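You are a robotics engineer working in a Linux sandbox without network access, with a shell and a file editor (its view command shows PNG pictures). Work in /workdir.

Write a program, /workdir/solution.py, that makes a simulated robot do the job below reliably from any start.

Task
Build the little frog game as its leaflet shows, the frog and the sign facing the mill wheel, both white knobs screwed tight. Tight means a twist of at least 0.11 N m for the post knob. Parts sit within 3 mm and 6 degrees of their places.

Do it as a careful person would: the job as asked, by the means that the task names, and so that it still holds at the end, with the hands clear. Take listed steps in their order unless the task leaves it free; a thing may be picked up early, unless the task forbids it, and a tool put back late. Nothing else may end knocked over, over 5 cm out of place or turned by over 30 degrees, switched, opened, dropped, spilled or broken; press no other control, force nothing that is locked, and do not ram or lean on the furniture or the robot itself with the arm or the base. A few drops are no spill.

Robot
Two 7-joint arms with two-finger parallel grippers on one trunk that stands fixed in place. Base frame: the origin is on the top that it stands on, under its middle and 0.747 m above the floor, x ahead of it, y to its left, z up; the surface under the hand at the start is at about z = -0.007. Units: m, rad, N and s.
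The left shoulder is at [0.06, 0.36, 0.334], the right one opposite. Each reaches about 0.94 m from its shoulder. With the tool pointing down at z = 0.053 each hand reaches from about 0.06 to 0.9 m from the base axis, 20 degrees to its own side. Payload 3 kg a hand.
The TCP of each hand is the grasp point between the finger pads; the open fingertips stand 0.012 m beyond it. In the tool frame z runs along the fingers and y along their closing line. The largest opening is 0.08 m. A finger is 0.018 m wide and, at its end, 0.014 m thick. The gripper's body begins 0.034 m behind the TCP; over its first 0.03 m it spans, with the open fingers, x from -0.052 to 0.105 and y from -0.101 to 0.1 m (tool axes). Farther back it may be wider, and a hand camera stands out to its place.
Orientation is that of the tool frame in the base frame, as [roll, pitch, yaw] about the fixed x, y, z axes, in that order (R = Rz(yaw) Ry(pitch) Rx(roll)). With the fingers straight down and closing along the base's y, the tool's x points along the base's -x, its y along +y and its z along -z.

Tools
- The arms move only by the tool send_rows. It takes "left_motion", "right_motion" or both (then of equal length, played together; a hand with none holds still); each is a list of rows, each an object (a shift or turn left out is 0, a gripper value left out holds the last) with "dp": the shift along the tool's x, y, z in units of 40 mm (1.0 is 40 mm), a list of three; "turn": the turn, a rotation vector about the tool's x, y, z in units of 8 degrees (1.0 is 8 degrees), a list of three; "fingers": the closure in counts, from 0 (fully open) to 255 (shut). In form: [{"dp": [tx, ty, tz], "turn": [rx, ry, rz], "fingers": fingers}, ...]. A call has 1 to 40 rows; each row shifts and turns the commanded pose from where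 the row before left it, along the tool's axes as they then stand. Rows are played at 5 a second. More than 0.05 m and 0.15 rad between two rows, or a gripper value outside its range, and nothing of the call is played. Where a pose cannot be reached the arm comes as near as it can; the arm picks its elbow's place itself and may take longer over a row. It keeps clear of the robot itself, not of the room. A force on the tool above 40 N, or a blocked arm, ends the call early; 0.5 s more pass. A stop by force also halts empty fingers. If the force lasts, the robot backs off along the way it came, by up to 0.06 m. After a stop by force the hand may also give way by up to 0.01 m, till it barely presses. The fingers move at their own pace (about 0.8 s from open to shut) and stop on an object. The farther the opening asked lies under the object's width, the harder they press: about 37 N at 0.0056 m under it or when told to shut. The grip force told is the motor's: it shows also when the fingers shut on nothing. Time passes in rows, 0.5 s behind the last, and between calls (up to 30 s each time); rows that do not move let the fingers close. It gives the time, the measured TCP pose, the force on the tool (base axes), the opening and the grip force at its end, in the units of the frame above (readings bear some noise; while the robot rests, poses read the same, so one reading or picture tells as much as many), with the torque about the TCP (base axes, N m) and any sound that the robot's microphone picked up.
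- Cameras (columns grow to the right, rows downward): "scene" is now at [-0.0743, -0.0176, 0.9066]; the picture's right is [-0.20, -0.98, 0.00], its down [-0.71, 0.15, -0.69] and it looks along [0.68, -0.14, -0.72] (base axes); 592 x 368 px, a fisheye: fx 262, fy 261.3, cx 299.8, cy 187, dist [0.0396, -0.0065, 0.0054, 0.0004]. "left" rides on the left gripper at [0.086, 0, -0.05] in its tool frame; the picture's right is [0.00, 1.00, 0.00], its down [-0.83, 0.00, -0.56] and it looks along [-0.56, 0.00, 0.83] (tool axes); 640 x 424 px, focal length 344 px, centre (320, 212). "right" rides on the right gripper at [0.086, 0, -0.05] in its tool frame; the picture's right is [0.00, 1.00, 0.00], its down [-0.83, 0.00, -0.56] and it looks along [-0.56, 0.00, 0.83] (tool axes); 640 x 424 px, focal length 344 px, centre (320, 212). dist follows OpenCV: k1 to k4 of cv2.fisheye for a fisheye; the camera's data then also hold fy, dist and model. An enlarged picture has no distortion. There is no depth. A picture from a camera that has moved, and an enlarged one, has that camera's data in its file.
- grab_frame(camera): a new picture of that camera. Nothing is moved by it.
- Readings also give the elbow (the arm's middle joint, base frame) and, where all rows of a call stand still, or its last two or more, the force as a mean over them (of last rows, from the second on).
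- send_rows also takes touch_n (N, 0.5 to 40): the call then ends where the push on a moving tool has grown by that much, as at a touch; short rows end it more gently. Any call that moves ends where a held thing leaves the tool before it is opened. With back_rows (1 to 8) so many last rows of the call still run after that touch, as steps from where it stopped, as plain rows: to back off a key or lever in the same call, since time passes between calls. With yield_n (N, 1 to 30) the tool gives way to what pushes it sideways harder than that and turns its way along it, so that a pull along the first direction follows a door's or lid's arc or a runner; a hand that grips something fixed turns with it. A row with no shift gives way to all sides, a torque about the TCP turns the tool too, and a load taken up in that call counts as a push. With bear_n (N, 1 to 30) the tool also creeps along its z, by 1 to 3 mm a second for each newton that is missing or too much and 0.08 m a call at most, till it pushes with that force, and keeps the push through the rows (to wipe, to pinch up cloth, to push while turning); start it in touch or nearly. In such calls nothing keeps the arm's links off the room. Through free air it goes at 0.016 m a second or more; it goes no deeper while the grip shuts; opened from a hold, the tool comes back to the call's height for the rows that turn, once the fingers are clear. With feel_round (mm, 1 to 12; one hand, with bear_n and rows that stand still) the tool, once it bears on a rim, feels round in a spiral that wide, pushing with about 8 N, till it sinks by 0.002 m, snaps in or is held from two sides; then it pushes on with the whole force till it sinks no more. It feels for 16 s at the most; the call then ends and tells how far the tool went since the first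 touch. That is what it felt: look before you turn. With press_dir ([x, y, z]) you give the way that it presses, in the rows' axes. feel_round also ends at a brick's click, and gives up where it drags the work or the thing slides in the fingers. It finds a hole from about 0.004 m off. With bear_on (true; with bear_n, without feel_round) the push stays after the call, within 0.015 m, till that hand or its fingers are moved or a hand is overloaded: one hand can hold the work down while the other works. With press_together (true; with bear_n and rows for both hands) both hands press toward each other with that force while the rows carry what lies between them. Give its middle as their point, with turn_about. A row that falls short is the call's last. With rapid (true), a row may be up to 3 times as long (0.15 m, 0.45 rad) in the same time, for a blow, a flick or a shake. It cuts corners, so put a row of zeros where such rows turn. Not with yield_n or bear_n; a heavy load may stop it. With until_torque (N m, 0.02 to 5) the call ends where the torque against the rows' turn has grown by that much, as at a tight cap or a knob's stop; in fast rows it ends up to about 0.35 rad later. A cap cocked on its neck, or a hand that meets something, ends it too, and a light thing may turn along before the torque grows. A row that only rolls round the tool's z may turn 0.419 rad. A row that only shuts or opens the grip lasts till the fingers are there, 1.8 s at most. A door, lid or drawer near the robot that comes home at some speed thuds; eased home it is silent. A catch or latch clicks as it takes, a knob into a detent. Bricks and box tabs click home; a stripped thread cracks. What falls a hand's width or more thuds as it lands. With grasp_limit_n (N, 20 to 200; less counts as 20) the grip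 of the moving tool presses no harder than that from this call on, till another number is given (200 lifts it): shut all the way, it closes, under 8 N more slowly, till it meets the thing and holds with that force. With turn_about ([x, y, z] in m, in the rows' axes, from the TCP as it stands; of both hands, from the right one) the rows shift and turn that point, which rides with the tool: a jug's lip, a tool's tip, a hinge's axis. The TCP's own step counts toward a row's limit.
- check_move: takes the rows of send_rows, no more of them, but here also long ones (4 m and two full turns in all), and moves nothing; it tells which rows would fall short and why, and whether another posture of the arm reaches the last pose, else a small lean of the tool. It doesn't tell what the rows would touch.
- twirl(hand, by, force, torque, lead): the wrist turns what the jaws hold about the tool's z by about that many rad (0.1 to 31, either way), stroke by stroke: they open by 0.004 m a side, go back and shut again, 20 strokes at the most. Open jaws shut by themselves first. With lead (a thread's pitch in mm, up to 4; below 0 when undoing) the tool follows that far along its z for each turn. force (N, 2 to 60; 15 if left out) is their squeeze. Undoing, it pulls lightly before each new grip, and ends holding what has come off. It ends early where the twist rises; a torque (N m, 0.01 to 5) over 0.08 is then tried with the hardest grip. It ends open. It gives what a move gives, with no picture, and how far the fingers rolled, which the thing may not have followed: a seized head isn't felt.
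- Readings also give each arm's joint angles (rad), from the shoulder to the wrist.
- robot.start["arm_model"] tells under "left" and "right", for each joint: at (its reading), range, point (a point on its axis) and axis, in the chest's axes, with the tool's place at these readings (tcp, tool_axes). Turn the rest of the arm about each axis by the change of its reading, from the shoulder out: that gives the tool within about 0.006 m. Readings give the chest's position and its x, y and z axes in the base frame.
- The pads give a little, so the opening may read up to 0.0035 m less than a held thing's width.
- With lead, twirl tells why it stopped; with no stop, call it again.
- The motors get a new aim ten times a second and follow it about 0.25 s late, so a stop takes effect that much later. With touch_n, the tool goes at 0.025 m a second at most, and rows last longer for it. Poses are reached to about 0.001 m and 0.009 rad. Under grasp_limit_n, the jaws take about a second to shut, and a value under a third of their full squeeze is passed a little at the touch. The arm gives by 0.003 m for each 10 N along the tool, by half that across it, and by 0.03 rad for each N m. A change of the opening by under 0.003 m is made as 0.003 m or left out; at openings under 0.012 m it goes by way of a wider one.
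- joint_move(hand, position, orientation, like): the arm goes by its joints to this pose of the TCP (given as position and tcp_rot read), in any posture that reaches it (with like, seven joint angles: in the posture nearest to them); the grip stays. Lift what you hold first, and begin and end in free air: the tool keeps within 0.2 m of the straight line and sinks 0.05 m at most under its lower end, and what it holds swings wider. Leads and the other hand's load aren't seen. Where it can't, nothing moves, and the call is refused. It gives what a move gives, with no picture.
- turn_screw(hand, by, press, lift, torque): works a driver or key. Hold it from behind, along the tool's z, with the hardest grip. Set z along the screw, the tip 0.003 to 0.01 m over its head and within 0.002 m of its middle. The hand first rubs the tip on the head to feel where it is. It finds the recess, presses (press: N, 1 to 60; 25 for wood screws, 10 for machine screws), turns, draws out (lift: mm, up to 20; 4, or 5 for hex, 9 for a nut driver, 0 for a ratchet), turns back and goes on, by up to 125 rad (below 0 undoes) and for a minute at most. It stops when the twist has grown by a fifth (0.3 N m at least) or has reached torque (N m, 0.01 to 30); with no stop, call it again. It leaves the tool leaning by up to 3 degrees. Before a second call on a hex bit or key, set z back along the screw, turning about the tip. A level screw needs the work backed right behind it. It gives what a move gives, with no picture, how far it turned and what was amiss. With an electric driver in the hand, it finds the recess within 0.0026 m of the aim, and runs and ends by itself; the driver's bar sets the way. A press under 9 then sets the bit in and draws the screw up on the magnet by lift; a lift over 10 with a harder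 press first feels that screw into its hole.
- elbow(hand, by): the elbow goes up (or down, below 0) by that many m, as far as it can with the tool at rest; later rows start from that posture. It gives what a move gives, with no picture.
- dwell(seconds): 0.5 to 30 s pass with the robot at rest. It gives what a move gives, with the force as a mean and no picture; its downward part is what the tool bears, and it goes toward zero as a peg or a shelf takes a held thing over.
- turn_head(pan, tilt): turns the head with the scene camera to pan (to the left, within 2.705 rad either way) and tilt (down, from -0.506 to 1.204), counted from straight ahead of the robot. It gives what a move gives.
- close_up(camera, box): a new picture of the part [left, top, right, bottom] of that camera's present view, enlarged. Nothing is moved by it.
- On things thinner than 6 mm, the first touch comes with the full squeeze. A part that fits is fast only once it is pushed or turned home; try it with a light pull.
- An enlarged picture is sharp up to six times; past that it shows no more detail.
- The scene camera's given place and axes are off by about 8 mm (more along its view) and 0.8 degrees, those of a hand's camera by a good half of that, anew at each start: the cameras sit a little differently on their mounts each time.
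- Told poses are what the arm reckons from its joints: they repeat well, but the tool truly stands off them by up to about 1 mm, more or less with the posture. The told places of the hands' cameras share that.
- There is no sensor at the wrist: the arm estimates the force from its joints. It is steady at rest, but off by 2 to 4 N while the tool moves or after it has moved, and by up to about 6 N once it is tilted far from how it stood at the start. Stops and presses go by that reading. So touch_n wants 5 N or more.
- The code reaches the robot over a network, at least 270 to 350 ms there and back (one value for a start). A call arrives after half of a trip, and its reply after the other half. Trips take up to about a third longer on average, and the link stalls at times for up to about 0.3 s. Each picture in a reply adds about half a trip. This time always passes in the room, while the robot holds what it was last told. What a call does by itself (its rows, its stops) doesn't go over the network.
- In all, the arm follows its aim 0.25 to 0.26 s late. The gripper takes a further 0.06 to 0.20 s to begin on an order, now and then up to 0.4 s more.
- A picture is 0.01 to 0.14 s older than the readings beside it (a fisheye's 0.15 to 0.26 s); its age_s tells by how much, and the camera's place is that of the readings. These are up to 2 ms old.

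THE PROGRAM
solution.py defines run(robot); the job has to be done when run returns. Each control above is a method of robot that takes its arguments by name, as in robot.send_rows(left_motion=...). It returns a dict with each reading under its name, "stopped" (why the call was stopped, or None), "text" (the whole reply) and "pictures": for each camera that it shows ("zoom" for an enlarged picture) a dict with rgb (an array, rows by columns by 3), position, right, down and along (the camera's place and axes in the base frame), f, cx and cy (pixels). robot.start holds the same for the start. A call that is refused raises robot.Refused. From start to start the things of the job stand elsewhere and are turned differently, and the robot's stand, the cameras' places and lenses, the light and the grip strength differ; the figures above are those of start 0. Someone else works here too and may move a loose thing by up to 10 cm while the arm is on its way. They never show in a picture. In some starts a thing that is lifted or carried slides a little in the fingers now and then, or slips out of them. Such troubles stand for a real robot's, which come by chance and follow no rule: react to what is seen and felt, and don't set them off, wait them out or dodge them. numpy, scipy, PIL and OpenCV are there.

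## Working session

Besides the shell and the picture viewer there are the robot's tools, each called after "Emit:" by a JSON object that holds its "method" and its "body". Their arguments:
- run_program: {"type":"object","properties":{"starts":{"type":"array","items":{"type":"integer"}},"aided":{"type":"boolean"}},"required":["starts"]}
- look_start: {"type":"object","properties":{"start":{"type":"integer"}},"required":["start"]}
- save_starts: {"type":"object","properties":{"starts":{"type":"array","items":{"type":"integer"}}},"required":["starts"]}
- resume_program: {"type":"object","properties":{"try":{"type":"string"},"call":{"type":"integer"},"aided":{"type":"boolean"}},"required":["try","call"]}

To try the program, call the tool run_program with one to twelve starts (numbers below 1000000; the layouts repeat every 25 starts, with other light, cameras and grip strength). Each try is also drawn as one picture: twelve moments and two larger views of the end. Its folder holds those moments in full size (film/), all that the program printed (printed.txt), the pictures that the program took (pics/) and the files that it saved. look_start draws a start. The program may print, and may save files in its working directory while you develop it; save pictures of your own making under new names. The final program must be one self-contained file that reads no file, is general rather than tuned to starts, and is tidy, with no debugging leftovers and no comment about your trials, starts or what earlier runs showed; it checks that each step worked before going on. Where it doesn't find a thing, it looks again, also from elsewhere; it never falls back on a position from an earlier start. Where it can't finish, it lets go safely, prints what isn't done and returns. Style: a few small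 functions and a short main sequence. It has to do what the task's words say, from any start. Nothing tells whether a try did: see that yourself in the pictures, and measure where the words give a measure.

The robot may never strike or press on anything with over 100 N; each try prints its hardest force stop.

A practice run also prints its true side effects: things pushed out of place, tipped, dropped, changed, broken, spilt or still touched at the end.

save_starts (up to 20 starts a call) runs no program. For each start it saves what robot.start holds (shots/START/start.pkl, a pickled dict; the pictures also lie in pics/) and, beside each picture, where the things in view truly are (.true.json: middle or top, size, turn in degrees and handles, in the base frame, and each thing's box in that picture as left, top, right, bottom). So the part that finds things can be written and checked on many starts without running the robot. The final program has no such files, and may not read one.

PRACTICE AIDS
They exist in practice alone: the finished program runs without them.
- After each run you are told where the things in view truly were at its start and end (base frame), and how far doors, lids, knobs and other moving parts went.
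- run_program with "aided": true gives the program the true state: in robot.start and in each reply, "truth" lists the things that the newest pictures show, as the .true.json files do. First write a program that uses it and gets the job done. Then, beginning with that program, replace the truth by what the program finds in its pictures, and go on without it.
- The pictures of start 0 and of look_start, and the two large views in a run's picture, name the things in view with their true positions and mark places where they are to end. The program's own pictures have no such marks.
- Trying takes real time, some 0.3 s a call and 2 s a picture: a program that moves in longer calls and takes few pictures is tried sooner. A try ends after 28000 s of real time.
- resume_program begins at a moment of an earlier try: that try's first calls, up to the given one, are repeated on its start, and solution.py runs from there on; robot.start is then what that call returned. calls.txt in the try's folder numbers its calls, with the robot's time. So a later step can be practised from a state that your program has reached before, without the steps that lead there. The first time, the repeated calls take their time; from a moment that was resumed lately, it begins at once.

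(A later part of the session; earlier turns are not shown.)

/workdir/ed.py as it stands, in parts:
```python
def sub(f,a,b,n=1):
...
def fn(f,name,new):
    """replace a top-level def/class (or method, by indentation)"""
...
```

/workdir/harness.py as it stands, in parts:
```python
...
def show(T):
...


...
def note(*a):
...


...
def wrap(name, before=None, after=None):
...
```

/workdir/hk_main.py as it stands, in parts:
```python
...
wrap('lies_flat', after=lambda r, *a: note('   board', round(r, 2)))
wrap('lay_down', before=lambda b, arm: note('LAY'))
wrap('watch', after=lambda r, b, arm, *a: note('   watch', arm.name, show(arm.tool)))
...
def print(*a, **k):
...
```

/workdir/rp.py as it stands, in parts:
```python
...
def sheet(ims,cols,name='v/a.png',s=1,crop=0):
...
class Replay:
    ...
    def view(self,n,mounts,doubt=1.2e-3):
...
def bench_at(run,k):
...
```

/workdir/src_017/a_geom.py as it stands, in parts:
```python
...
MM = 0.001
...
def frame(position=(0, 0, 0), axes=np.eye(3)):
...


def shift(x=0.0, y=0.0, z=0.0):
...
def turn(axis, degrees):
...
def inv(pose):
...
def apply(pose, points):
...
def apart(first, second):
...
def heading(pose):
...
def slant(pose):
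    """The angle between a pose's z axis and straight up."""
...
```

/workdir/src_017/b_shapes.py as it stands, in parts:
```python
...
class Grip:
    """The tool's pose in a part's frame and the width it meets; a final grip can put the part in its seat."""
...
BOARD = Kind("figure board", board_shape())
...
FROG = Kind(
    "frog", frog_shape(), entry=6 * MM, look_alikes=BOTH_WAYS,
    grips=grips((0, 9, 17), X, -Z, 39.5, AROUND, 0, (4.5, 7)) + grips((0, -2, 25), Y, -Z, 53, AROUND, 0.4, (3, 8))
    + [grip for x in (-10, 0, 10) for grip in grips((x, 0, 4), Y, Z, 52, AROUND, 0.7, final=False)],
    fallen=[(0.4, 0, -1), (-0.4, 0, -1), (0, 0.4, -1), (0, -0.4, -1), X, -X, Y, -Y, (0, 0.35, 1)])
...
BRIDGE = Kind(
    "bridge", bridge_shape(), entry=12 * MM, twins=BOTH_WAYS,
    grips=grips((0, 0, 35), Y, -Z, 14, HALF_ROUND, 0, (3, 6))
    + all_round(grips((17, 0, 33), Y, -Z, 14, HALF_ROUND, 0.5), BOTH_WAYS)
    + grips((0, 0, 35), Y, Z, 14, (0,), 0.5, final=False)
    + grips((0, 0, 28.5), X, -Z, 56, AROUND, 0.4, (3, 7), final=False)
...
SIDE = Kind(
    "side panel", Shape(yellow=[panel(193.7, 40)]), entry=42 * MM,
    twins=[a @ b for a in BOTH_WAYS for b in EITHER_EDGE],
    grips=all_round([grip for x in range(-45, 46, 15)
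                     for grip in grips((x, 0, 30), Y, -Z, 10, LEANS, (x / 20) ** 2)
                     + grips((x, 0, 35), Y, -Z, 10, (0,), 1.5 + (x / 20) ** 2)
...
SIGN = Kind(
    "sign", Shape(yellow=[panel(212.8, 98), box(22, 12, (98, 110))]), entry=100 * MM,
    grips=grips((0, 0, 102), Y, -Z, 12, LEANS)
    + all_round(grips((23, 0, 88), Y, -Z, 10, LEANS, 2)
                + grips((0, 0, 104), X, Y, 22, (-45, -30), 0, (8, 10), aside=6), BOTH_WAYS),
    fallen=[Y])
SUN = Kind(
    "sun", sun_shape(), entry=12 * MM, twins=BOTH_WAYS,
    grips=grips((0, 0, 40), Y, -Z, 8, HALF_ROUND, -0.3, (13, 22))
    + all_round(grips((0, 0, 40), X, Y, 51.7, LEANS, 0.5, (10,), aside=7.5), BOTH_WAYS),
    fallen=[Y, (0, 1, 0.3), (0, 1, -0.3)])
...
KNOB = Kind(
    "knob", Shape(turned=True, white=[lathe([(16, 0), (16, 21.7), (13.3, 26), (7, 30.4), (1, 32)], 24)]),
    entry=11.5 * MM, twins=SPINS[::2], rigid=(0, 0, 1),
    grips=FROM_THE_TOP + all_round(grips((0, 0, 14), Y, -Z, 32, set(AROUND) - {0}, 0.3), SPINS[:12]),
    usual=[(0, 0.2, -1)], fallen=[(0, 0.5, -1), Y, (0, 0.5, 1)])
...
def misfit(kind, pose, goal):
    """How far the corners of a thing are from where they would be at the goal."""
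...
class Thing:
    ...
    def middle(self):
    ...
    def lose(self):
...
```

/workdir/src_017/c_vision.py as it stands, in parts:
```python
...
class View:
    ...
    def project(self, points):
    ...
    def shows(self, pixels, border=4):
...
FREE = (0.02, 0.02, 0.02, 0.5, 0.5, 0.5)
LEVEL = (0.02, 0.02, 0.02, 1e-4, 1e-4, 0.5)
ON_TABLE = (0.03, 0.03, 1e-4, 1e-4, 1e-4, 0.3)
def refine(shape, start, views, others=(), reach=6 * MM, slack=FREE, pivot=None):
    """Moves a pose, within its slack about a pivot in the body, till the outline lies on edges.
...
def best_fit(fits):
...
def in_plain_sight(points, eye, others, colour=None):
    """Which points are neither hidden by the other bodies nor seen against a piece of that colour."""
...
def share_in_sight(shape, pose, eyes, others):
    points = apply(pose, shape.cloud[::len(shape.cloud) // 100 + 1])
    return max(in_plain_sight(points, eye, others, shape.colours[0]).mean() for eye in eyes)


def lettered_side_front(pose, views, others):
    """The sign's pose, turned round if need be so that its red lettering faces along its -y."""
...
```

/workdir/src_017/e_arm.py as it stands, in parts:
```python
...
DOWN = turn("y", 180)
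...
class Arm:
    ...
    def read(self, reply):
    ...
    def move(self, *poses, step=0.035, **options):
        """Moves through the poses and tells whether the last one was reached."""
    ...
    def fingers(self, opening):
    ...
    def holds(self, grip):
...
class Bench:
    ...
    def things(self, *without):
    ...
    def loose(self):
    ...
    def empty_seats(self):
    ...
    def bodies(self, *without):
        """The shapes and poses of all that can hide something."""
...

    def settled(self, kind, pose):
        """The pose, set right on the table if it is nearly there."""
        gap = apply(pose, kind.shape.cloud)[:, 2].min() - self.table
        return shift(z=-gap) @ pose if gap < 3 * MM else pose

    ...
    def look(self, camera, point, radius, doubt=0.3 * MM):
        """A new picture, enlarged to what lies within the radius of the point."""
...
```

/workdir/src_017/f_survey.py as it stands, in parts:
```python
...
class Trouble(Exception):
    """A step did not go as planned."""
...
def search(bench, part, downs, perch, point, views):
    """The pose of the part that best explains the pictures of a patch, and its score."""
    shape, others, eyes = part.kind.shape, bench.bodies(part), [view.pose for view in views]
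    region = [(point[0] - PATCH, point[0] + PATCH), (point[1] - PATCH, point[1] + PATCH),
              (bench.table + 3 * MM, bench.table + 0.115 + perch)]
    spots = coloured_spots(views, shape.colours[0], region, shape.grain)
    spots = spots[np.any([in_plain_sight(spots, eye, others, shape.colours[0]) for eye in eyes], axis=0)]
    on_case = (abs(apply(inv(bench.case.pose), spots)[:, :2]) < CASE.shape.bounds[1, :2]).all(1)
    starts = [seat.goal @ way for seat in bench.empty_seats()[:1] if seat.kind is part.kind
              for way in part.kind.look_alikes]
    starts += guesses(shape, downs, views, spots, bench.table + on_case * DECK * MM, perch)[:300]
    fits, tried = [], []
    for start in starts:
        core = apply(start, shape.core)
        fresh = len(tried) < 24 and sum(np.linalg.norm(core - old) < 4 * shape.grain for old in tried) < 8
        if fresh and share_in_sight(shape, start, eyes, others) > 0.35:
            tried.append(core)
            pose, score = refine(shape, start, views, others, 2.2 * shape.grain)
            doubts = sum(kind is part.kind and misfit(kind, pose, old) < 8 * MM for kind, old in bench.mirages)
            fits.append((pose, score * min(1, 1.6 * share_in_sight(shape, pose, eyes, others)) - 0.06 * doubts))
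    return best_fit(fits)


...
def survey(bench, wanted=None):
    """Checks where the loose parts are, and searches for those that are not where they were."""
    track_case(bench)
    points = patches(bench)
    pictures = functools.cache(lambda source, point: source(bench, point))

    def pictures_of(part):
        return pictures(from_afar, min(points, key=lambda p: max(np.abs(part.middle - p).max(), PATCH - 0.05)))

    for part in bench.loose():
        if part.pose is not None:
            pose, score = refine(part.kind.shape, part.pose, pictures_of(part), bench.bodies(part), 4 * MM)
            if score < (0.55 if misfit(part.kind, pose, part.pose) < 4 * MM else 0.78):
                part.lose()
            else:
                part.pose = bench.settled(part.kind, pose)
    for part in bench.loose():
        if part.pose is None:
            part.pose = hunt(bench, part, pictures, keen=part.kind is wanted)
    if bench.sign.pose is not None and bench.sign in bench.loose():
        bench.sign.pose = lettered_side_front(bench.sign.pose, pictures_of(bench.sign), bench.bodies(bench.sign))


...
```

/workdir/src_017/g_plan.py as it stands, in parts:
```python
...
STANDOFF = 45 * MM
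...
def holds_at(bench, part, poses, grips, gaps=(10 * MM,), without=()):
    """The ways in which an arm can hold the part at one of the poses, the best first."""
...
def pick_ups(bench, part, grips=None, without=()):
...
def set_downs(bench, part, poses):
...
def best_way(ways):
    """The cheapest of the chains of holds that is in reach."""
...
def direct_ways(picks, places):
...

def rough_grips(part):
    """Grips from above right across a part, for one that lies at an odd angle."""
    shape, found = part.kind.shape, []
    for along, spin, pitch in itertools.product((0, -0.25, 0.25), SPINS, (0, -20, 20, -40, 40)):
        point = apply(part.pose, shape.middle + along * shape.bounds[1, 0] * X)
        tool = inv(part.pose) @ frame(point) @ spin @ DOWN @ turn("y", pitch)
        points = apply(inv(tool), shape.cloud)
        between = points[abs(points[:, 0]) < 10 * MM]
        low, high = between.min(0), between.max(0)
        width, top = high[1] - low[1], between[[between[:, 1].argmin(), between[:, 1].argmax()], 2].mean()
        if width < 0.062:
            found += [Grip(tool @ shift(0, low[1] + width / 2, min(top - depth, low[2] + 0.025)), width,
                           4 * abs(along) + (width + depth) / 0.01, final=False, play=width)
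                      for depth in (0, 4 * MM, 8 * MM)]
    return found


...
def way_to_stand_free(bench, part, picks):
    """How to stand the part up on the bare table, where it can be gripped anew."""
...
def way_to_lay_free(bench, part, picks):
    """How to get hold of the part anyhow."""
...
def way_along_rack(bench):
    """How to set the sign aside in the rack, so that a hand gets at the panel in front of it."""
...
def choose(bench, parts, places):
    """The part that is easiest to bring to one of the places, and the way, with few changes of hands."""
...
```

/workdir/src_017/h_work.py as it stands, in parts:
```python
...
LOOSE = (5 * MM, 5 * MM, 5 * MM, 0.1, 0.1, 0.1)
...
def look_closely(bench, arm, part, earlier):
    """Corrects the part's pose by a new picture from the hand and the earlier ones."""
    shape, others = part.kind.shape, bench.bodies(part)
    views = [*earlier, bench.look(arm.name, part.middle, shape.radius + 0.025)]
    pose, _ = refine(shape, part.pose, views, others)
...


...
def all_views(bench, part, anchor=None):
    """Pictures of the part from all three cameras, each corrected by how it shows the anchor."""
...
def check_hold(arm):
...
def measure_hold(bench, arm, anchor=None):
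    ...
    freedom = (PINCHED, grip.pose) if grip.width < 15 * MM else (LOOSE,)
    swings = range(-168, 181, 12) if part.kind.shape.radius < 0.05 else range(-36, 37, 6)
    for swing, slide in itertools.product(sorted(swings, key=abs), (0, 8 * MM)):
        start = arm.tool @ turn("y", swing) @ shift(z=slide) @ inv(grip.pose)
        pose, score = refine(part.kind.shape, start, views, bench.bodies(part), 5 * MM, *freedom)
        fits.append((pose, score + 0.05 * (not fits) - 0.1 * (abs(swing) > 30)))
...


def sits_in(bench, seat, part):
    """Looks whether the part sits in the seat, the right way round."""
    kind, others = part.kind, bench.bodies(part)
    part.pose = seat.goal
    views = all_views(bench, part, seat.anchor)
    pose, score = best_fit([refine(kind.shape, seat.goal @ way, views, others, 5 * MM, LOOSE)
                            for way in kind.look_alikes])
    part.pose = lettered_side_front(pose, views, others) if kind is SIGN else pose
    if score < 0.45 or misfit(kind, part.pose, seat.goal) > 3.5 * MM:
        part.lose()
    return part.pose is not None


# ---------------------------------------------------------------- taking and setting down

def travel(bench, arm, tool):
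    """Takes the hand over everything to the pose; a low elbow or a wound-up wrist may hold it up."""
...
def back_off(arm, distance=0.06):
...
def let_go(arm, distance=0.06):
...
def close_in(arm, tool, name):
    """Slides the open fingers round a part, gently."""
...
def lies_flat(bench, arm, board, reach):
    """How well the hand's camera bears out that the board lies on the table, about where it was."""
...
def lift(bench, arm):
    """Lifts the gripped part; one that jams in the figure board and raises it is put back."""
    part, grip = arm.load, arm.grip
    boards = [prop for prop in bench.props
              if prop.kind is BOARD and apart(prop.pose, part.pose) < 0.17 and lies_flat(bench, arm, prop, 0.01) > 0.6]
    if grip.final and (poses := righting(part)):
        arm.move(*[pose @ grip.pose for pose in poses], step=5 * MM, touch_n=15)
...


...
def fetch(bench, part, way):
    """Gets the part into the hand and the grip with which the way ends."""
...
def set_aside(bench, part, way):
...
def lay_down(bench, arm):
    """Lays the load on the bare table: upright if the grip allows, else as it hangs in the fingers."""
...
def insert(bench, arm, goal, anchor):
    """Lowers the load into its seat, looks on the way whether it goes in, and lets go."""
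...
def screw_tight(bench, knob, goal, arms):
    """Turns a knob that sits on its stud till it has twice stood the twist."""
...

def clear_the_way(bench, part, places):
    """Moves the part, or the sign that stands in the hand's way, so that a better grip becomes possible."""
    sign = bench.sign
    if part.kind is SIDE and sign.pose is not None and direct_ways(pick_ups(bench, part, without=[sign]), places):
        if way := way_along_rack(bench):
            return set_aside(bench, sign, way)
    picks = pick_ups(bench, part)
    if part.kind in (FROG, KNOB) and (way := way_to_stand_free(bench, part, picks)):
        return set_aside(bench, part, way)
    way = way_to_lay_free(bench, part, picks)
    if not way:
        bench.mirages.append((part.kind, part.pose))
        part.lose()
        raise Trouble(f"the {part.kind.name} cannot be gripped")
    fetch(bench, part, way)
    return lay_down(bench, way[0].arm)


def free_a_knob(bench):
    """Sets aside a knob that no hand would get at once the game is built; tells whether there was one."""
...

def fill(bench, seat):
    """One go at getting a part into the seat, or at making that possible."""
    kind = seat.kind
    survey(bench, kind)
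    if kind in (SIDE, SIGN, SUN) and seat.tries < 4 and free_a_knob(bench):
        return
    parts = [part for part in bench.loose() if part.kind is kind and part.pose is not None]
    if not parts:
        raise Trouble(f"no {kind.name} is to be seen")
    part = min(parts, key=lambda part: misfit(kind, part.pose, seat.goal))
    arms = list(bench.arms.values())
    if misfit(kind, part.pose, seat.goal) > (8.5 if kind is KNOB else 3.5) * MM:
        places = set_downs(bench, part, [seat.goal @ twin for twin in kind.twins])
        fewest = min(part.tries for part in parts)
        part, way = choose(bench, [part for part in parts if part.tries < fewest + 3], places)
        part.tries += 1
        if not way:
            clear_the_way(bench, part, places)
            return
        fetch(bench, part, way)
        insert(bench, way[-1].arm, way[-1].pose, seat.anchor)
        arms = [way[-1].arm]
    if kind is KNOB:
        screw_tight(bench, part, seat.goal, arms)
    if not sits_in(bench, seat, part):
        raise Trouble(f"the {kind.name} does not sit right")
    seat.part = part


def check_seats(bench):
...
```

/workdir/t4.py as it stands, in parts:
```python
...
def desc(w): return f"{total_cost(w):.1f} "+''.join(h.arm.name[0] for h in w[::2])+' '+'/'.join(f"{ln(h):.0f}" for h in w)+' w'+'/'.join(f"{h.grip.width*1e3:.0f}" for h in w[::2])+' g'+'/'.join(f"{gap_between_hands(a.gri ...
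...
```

```bash
cd /workdir
cat > e1.py <<'E'
from ed import *
sub('src/b_shapes.py','HALF_ROUND, -0.3, (13, 22))','HALF_ROUND, -0.3, (5, 13, 22))')
fn('src/g_plan.py','rough_grips','''
def fingertips_at(point, yaw):
    """Upright and leaning poses of the tool whose fingertips reach a little, or well, below the point."""
    return [frame(point - below * MM * Z) @ turn("z", yaw + flip) @ DOWN @ turn("y", pitch)
            @ shift(np.sign(pitch) * 9 * MM, 0, -12 * MM)
            for flip, pitch, below in itertools.product((0, 180), (0, -20, 20, -40, 40), (1.5, 3, 7, 12))]


def rough_grips(part):
    """Grips from above right across a part, for one that lies at an odd angle."""
    shape, found = part.kind.shape, []
    for along, yaw in itertools.product((0, -0.25, 0.25), range(0, 180, 15)):
        across = frame(apply(part.pose, shape.core + along * shape.bounds[1, 0] * X))
        across = across @ turn("z", heading(part.pose) + yaw)
        points = apply(inv(across) @ part.pose, shape.cloud)
        points = points[abs(points[:, 0]) < 10 * MM]
        low, high = points[:, 1].min(), points[:, 1].max()
        height = np.mean([points[abs(points[:, 1] - side) < 1.5 * MM, 2].mean() for side in (low, high)])
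        pinched = apply(across, (0, (low + high) / 2, max(height, points[:, 2].max() - 0.025)))
        found += [Grip(inv(part.pose) @ tool, high - low, 4 * abs(along) + 100 * (high - low + tool[2, 3] - pinched[2]),
                       final=False, play=high - low)
                  for tool in fingertips_at(pinched, heading(across)) if high - low < 0.062]
    return found


def way_to_push_free(bench, part):
    """How a finger can push the part along the table to where it can be gripped."""
    body, cloud, ways = apply(part.pose, part.kind.shape.cloud), bench.cloud(part), []
    obstacles = cKDTree(cloud[cloud[:, 2] > part.middle[2], :2])
    grips = [*part.kind.grips, *rough_grips(part)[::3]]
    for yaw in heading(bench.case.pose) + np.arange(0, 360, 15):
        ahead, aside = turn("z", yaw)[:3, :2].T
        crowding = np.array([np.mean(obstacles.query((body + length * ahead)[:, :2])[0] < 4.5 * MM)
                             for length in np.arange(0, 0.21, 0.02)])
        rubbing = np.maximum.accumulate(crowding - crowding[0])
        poses = [frame(0.02 * step * ahead) @ part.pose for step in np.flatnonzero(rubbing < 0.12)]
        free = next((step for step in range(1, len(poses) - 1, 2) if holds_at(bench, part, [poses[step]], grips)), 0)
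        if free:
            line = body[abs((body - part.middle) @ aside) < 10 * MM]
            rear = line[line @ ahead < min(line @ ahead) + 4 * MM].mean(0)
            pushes = [Grip(inv(part.pose) @ tool, 0.0, free / 3 + 30 * rubbing[free + 1] + 100 * (tool[2, 3] - rear[2]))
                      for tool in fingertips_at(rear - 0.028 * ahead, yaw + 90)]
            ways += direct_ways(*[holds_at(bench, part, [poses[step]], pushes, [14 * MM]) for step in (0, free + 1)])
    return best_way(ways)
''')
fn('src/h_work.py','take','''
def approach(bench, part, hold):
    """Brings the open fingers to their place at the part, correcting it by two looks on the way."""
    arm, other = hold.arm, bench.other(hold.arm)
    arm.fingers(max(hold.opening, 14 * MM))
    views = [bench.look(camera, part.middle, part.kind.shape.radius + 0.03, MM)
             for camera in ["scene"] + [other.name] * (other.load is part)]
    travel(bench, arm, part.pose @ hold.grip.pose @ shift(z=-0.11))
    views = look_closely(bench, arm, part, views)
    arm.move(part.pose @ hold.grip.pose @ shift(z=-STANDOFF), step=15 * MM)
    look_closely(bench, arm, part, views)
    close_in(arm, part.pose @ hold.grip.pose, part.kind.name)


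def take(bench, part, hold):
    """Grips the part where it lies, or where the other hand offers it."""
    arm, other = hold.arm, bench.other(hold.arm)
    approach(bench, part, hold)
    arm.fingers(0)
    if not arm.holds(hold.grip):
        let_go(arm)
        bench.mirages.append((part.kind, part.pose))
        raise Trouble(f"the fingers missed the {part.kind.name}")
    arm.load, arm.grip = part, hold.grip
    if other.load is part:
        let_go(other, 0.12)
        travel(bench, other, other.park)
    else:
        lift(bench, arm)
    check_hold(arm)


def push(bench, part, way):
    start, end = way
    bench.tried += way
    approach(bench, part, start)
    start.arm.move(end.pose @ inv(start.pose) @ start.arm.aim, step=4 * MM, touch_n=12)
    part.pose = start.arm.tool @ inv(start.grip.pose)
    back_off(start.arm)
''')
fn('src/h_work.py','clear_the_way','''
def clear_the_way(bench, part, places):
    """Moves the part, or the sign that stands in the hand's way, so that a better grip becomes possible."""
    sign, picks = bench.sign, pick_ups(bench, part)
    blocked = part.kind is SIDE and sign.pose is not None and direct_ways(pick_ups(bench, part, without=[sign]), places)
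    if blocked and (way := way_along_rack(bench)):
        set_aside(bench, sign, way)
    elif part.kind in (FROG, KNOB) and (way := way_to_stand_free(bench, part, picks)):
        set_aside(bench, part, way)
    elif way := way_to_lay_free(bench, part, picks):
        fetch(bench, part, way)
        lay_down(bench, way[0].arm)
    elif way := way_to_push_free(bench, part):
        push(bench, part, way)
    else:
        bench.mirages.append((part.kind, part.pose))
        part.lose()
        raise Trouble(f"the {part.kind.name} cannot be gripped")
''')
sub('src/h_work.py','''    for swing, slide in itertools.product(sorted(swings, key=abs), (0, 8 * MM)):
        start = arm.tool @ turn("y", swing) @ shift(z=slide) @ inv(grip.pose)
''','''    slides = [(0, 0), (0, 8), (0, 16), (0, 24), (8, 4), (-8, 4), (10, 14), (-10, 14)]
    for swing, (x, z) in sorted(itertools.product(swings, slides), key=lambda pair: np.hypot(pair[0], sum(map(abs, pair[1])))):
        start = arm.tool @ turn("y", swing) @ shift(x * MM, 0, z * MM) @ inv(grip.pose)
''')
sub('src/h_work.py','''    swings = range(-168, 181, 12) if part.kind.shape.radius < 0.05 else range(-36, 37, 6)
    slides = [(0, 0), (0, 8), (0, 16), (0, 24), (8, 4), (-8, 4), (10, 14), (-10, 14)]
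    for swing, (x, z) in sorted(itertools.product(swings, slides), key=lambda pair: np.hypot(pair[0], sum(map(abs, pair[1])))):
''','''    swings = range(-168, 181, 12) if part.kind.shape.radius < 0.05 else range(-36, 37, 6)
    slips = [*itertools.product(swings, [0], (0, 8, 16, 24)), *itertools.product([0], (-16, -8, 8, 16), (0, 8, 16))]
    for swing, x, z in sorted(slips, key=np.linalg.norm):
''')
fn('src/h_work.py','sits_in','''
def sits_in(bench, seat, part):
    """Looks whether the part sits in the seat, the right way round; a bridge may also lean in its sockets."""
    kind, others = part.kind, bench.bodies(part)
    before, part.pose = part.pose, seat.goal
    views = all_views(bench, part, seat.anchor)
    pose, score = best_fit([refine(kind.shape, seat.goal @ way, views, others, 5 * MM, LOOSE)
                            for way in kind.look_alikes])
    if score < 0.45:
        part.pose = before
        return False
    part.pose = lettered_side_front(pose, views, others) if kind is SIGN else pose
    return misfit(kind, part.pose, seat.goal) < 3.5 * MM and (kind is not BRIDGE or slant(pose) < 3.5)
''')
fn('src/h_work.py','fill','''
def fill(bench, seat):
    """One go at getting a part into the seat, or at making that possible."""
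    kind, arms = seat.kind, list(bench.arms.values())
    survey(bench, kind)
    if kind in (SIDE, SIGN, SUN) and seat.tries < 4 and free_a_knob(bench):
        return
    parts = [part for part in bench.loose() if part.kind is kind and part.pose is not None]
    if not parts:
        raise Trouble(f"no {kind.name} is to be seen")
    parts = [part for part in parts if all(part.tries < other.tries + 3 for other in parts)]
    part = min(parts, key=lambda part: misfit(kind, part.pose, seat.goal))
    at_seat = misfit(kind, part.pose, seat.goal) < 8.5 * MM
    if not (at_seat and (kind is KNOB or sits_in(bench, seat, part))):
        places = set_downs(bench, part, [seat.goal @ twin for twin in kind.twins])
        part, way = choose(bench, [part] if at_seat else parts, places)
        part.tries += 1
        if not way:
            clear_the_way(bench, part, places)
            return
        fetch(bench, part, way)
        insert(bench, way[-1].arm, way[-1].pose, seat.anchor)
        arms = [way[-1].arm]
    if kind is KNOB:
        screw_tight(bench, part, seat.goal, arms)
    if not sits_in(bench, seat, part):
        raise Trouble(f"the {kind.name} does not sit right")
    seat.part = part
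''')
sub('src/h_work.py','''    boards = [prop for prop in bench.props
              if prop.kind is BOARD and apart(prop.pose, part.pose) < 0.17 and lies_flat(bench, arm, prop, 0.01) > 0.6]
''','''    boards = [prop for prop in bench.props if prop.kind is BOARD and part.kind in (BRIDGE, SUN)
              and apart(prop.pose, part.pose) < 0.14 and lies_flat(bench, arm, prop, 6 * MM) > 0.6]
''')
sub('src/f_survey.py','''    fits, tried = [], []
    for start in starts:''','''    fits, tried = [], []

    def in_sight(pose):
        eyes = [view.pose for view in views if view.shows(view.project(apply(pose, shape.middle))[0])]
        return share_in_sight(shape, pose, eyes, others)

    for start in starts:''')
sub('src/f_survey.py','if fresh and share_in_sight(shape, start, eyes, others) > 0.35','if fresh and in_sight(start) > 0.35')
sub('src/f_survey.py','1.6 * share_in_sight(shape, pose, eyes, others))','1.6 * in_sight(pose))')
sub('src/f_survey.py','shape, others, eyes = part.kind.shape, bench.bodies(part), [view.pose for view in views]','shape, others = part.kind.shape, bench.bodies(part)')
sub('src/f_survey.py','in_plain_sight(spots, eye, others, shape.colours[0]) for eye in eyes]','in_plain_sight(spots, view.pose, others, shape.colours[0]) for view in views]')
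sub('src/c_vision.py','''    return max(in_plain_sight(points, eye, others, shape.colours[0]).mean() for eye in eyes)''','''    return max([in_plain_sight(points, eye, others, shape.colours[0]).mean() for eye in eyes], default=0.0)''')
sub('src/f_survey.py','''            doubts = sum(kind is part.kind and misfit(kind, pose, old) < 8 * MM for kind, old in bench.mirages)
            fits.append((pose, score * min(1, 1.6 * in_sight(pose)) - 0.06 * doubts))''','''            fits.append((pose, score * min(1, 1.6 * in_sight(pose)) - bench.doubt(part.kind, pose)))''')
sub('src/e_arm.py','''    def settled(self, kind, pose):''','''    def doubt(self, kind, pose):
        """What is taken off a match's score for the times when such a part could not be had there."""
        return 0.06 * sum(other is kind and misfit(kind, pose, old) < 8 * MM for other, old in self.mirages)

    def settled(self, kind, pose):''')
sub('src/f_survey.py','''            pose, score = refine(part.kind.shape, part.pose, pictures_of(part), bench.bodies(part), 4 * MM)
            if score < (0.55 if misfit(part.kind, pose, part.pose) < 4 * MM else 0.78):
''','''            kept, moved = (refine(part.kind.shape, part.pose, pictures_of(part), bench.bodies(part), 4 * MM, slack)
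                           for slack in (KEPT, FREE))
            pose, score = moved if moved[1] > kept[1] + 0.08 else kept
            if score - bench.doubt(part.kind, pose) < (0.55 if misfit(part.kind, pose, part.pose) < 4 * MM else 0.78):
''')
sub('src/c_vision.py','''LEVEL = (''','''KEPT = (3e-4, 3e-4, 3e-4, 0.004, 0.004, 0.004)
LEVEL = (''')
sub('hk_main.py',"wrap('lay_down',","wrap('push', before=lambda b, part, way: note('DRAG', way[0].arm.name, show(way[0].tool), show(way[1].tool)))\nwrap('lay_down',")
E
python e1.py && cat > t10.py <<'E'
"""fallback plans at snapshots: run:k,k"""
exec(open('t4.py').read().split("if __name__")[0])
for a in sys.argv[1:]:
    run,ks=a.split(':')
    for k in map(int,ks.split(',')):
        r,b=bench_at(run,k); seat=b.empty_seats()[0]
        try: survey(b,seat.kind)
        except Done as e: print('done',e)
        for part in [p for p in b.loose() if p.kind is seat.kind and p.pose is not None]:
            t0=time.time(); picks=pick_ups(b,part); w=way_to_lay_free(b,part,picks); t1=time.time(); p=way_to_push_free(b,part)
            print(run,k,show(part.pose),len(picks),'lay',desc(w) if w else None,round(t1-t0),'push',(desc(p),np.round((p[1].pose-p[0].pose)[:2,3]*1000)) if p else None,round(time.time()-t1),flush=True)
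E
grep -E "SNAP|cannot be gripped" runs/016_start{26,27,29,35,30,31}/notes.txt | grep -B1 "cannot" | grep SNAP | awk '{if(!s[$1]++) print $1,$(NF-2),$(NF-1),$NF}'
```

```text
runs/016_start26/notes.txt:[ 8 side panel
runs/016_start27/notes.txt:[ 10 side panel
runs/016_start29/notes.txt:[ 6 side panel
runs/016_start35/notes.txt:[ 11 side panel
runs/016_start30/notes.txt:[ SNAP 10 sun
runs/016_start31/notes.txt:[ SNAP 16 sun
```

```bash
cd /workdir && export OMP_NUM_THREADS=1; (python t10.py 016_start26:8 016_start27:10 016_start29:6 016_start35:11 > /tmp/a.txt 2>&1 &) ; python t10.py 016_start30:10 016_start31:16 017_start15:10,20 2>&1 | sed -E 's/ +/ /g' | cut -c1-220; sleep 45; sed -E 's/ +/ /g' /tmp/a.txt | cut -c1-220
```

```text
016_start30 10 [454.7 -3. 3.4] [-89.4 1. 122.9] 0 lay None 13 push None 15
016_start31 16 [ 374.5 -328.3 8.7] [-89.7 -0.2 82.9] 0 lay 5.5 l 0 w50 g s0.9 7 push ('5.4 l 0/0 w0 g s0.3/0.7', array([ 26., -31.])) 16
017_start15 10 [ 326.3 -119.6 11.4] [-89.3 -0.9 142.6] 0 lay 6.4 r 0 w51 g s0.4 19 push ('9.2 l 20/20 w0 g s0.2/0.1', array([39., 9.])) 33
017_start15 20 [473.8 356.6 12.8] [-89.7 -0.2 121.6] 0 lay 5.0 l 0 w57 g s0.1 7 push ('5.1 l 0/0 w0 g s0.2/0.1', array([39., 9.])) 22
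016_start26 8 [318.4 125.6 7.4] [ 59.7 1.4 -175.8] 0 lay None 14 push ('6.1 r 20/20 w0 g s0.3/0.0', array([-160., -10.])) 17
016_start27 10 [309. 223. 13.] [-89.2 -0.1 174.9] 0 lay None 13 push None 19
016_start29 6 [356.6 -67.1 -1.6] [ -74.8 1.4 -170.2] 0 lay None 11 push None 17
016_start29 6 [321.2 343.6 0.2] [-0.6 0.8 96.4] 0 lay None 19 push ('8.6 r 20/20 w0 g s0.3/2.2', array([-16., 37.])) 66
```

```bash
cd /workdir && export OMP_NUM_THREADS=1; tail -1 /tmp/a.txt | sed -E 's/ +/ /g'; cat > t11.py <<'E'
exec(open('t4.py').read().split("if __name__")[0])
import inspect,re
src=open('src/g_plan.py').read(); f=re.search(r'def way_to_push_free.*?return best_way\(ways\)',src,re.S).group(0)
f=f.replace("        if free:\n","        if len(poses)>2: print(round(yaw%360),len(poses),free,np.round(rubbing[:len(poses)+1],2))\n        if free:\n").replace("            ways +=","            print('    ',[len(holds_at(bench, part, [poses[step]], pushes, [14 * MM])) for step in (0,free, free + 1)])\n            ways +=")
exec(f)
ims=[]
for a in sys.argv[1:]:
    run,k=a.split(':'); r,b=bench_at(run,int(k)); seat=b.empty_seats()[0]
    survey(b,seat.kind)
    part=[p for p in b.loose() if p.kind is seat.kind and p.pose is not None][0]; print(a,show(part.pose))
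    way_to_push_free(b,part)
    im=np.full((360,360,3),255,np.uint8)
    for t in b.things():
        P=apply(t.pose,t.kind.shape.cloud); P=P[np.argsort(P[:,2])]
        for p in P:
            u=((part.middle-p)[1::-1]*750+180).astype(int); g=int(np.clip(200-(p[2]-b.table)*2500,0,200))
            cv2.circle(im,tuple(map(int,u)),1,(0,0,255) if t is part else (g,g,g),-1)
    ims.append(im)
sheet(ims,3)
E
python t11.py 016_start27:10 016_start29:6 016_start30:10 | sed -E 's/ +/ /g'
```

```text
016_start29 6 [321.2 343.6 0.2] [-0.6 0.8 96.4] 0 lay None 19 push ('8.6 r 20/20 w0 g s0.3/2.2', array([-16., 37.])) 66
016_start27:10 [309. 223. 13.] [-89.2 -0.1 174.9]
359 6 0 [0. 0. 0. 0. 0. 0.04 0.14]
14 5 0 [0. 0.02 0.06 0.11 0.11 0.14]
149 3 0 [0. 0.03 0.08 0.13]
164 11 5 [0. 0. 0.02 0.04 0.06 0.06 0.07 0.07 0.07 0.07 0.07]
 [0, 0, 0]
179 11 7 [0. 0. 0. 0. 0. 0. 0. 0. 0. 0. 0.]
 [0, 12, 8]
016_start29:6 [356.6 -67.1 -1.6] [ -74.8 1.4 -170.2]
339 3 0 [0. 0.04 0.1 0.12]
354 8 0 [0. 0.03 0.05 0.07 0.1 0.1 0.1 0.1 0.14]
9 8 0 [0. 0. 0. 0. 0.01 0.01 0.01 0.07 0.16]
189 11 5 [0. 0. 0. 0. 0. 0. 0. 0. 0. 0. 0.]
 [0, 26, 24]
204 11 5 [0. 0.02 0.04 0.06 0.1 0.12 0.12 0.12 0.12 0.12 0.12]
 [0, 0, 0]
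219 3 0 [0. 0.04 0.1 0.15]
016_start30:10 [454.7 -3. 3.4] [-89.4 1. 122.9]
191 5 0 [0. 0.01 0.03 0.06 0.09 0.12]
356 8 3 [0. 0. 0.03 0.03 0.03 0.03 0.03 0.03 0.32]
 [0, 0, 0]
11 8 3 [0. 0. 0. 0. 0. 0. 0. 0. 0.38]
 [0, 0, 0]
26 9 0 [0. 0.01 0.05 0.05 0.05 0.05 0.05 0.05 0.11 0.5 ]
176 3 0 [0. 0.03 0.11 0.25]
```

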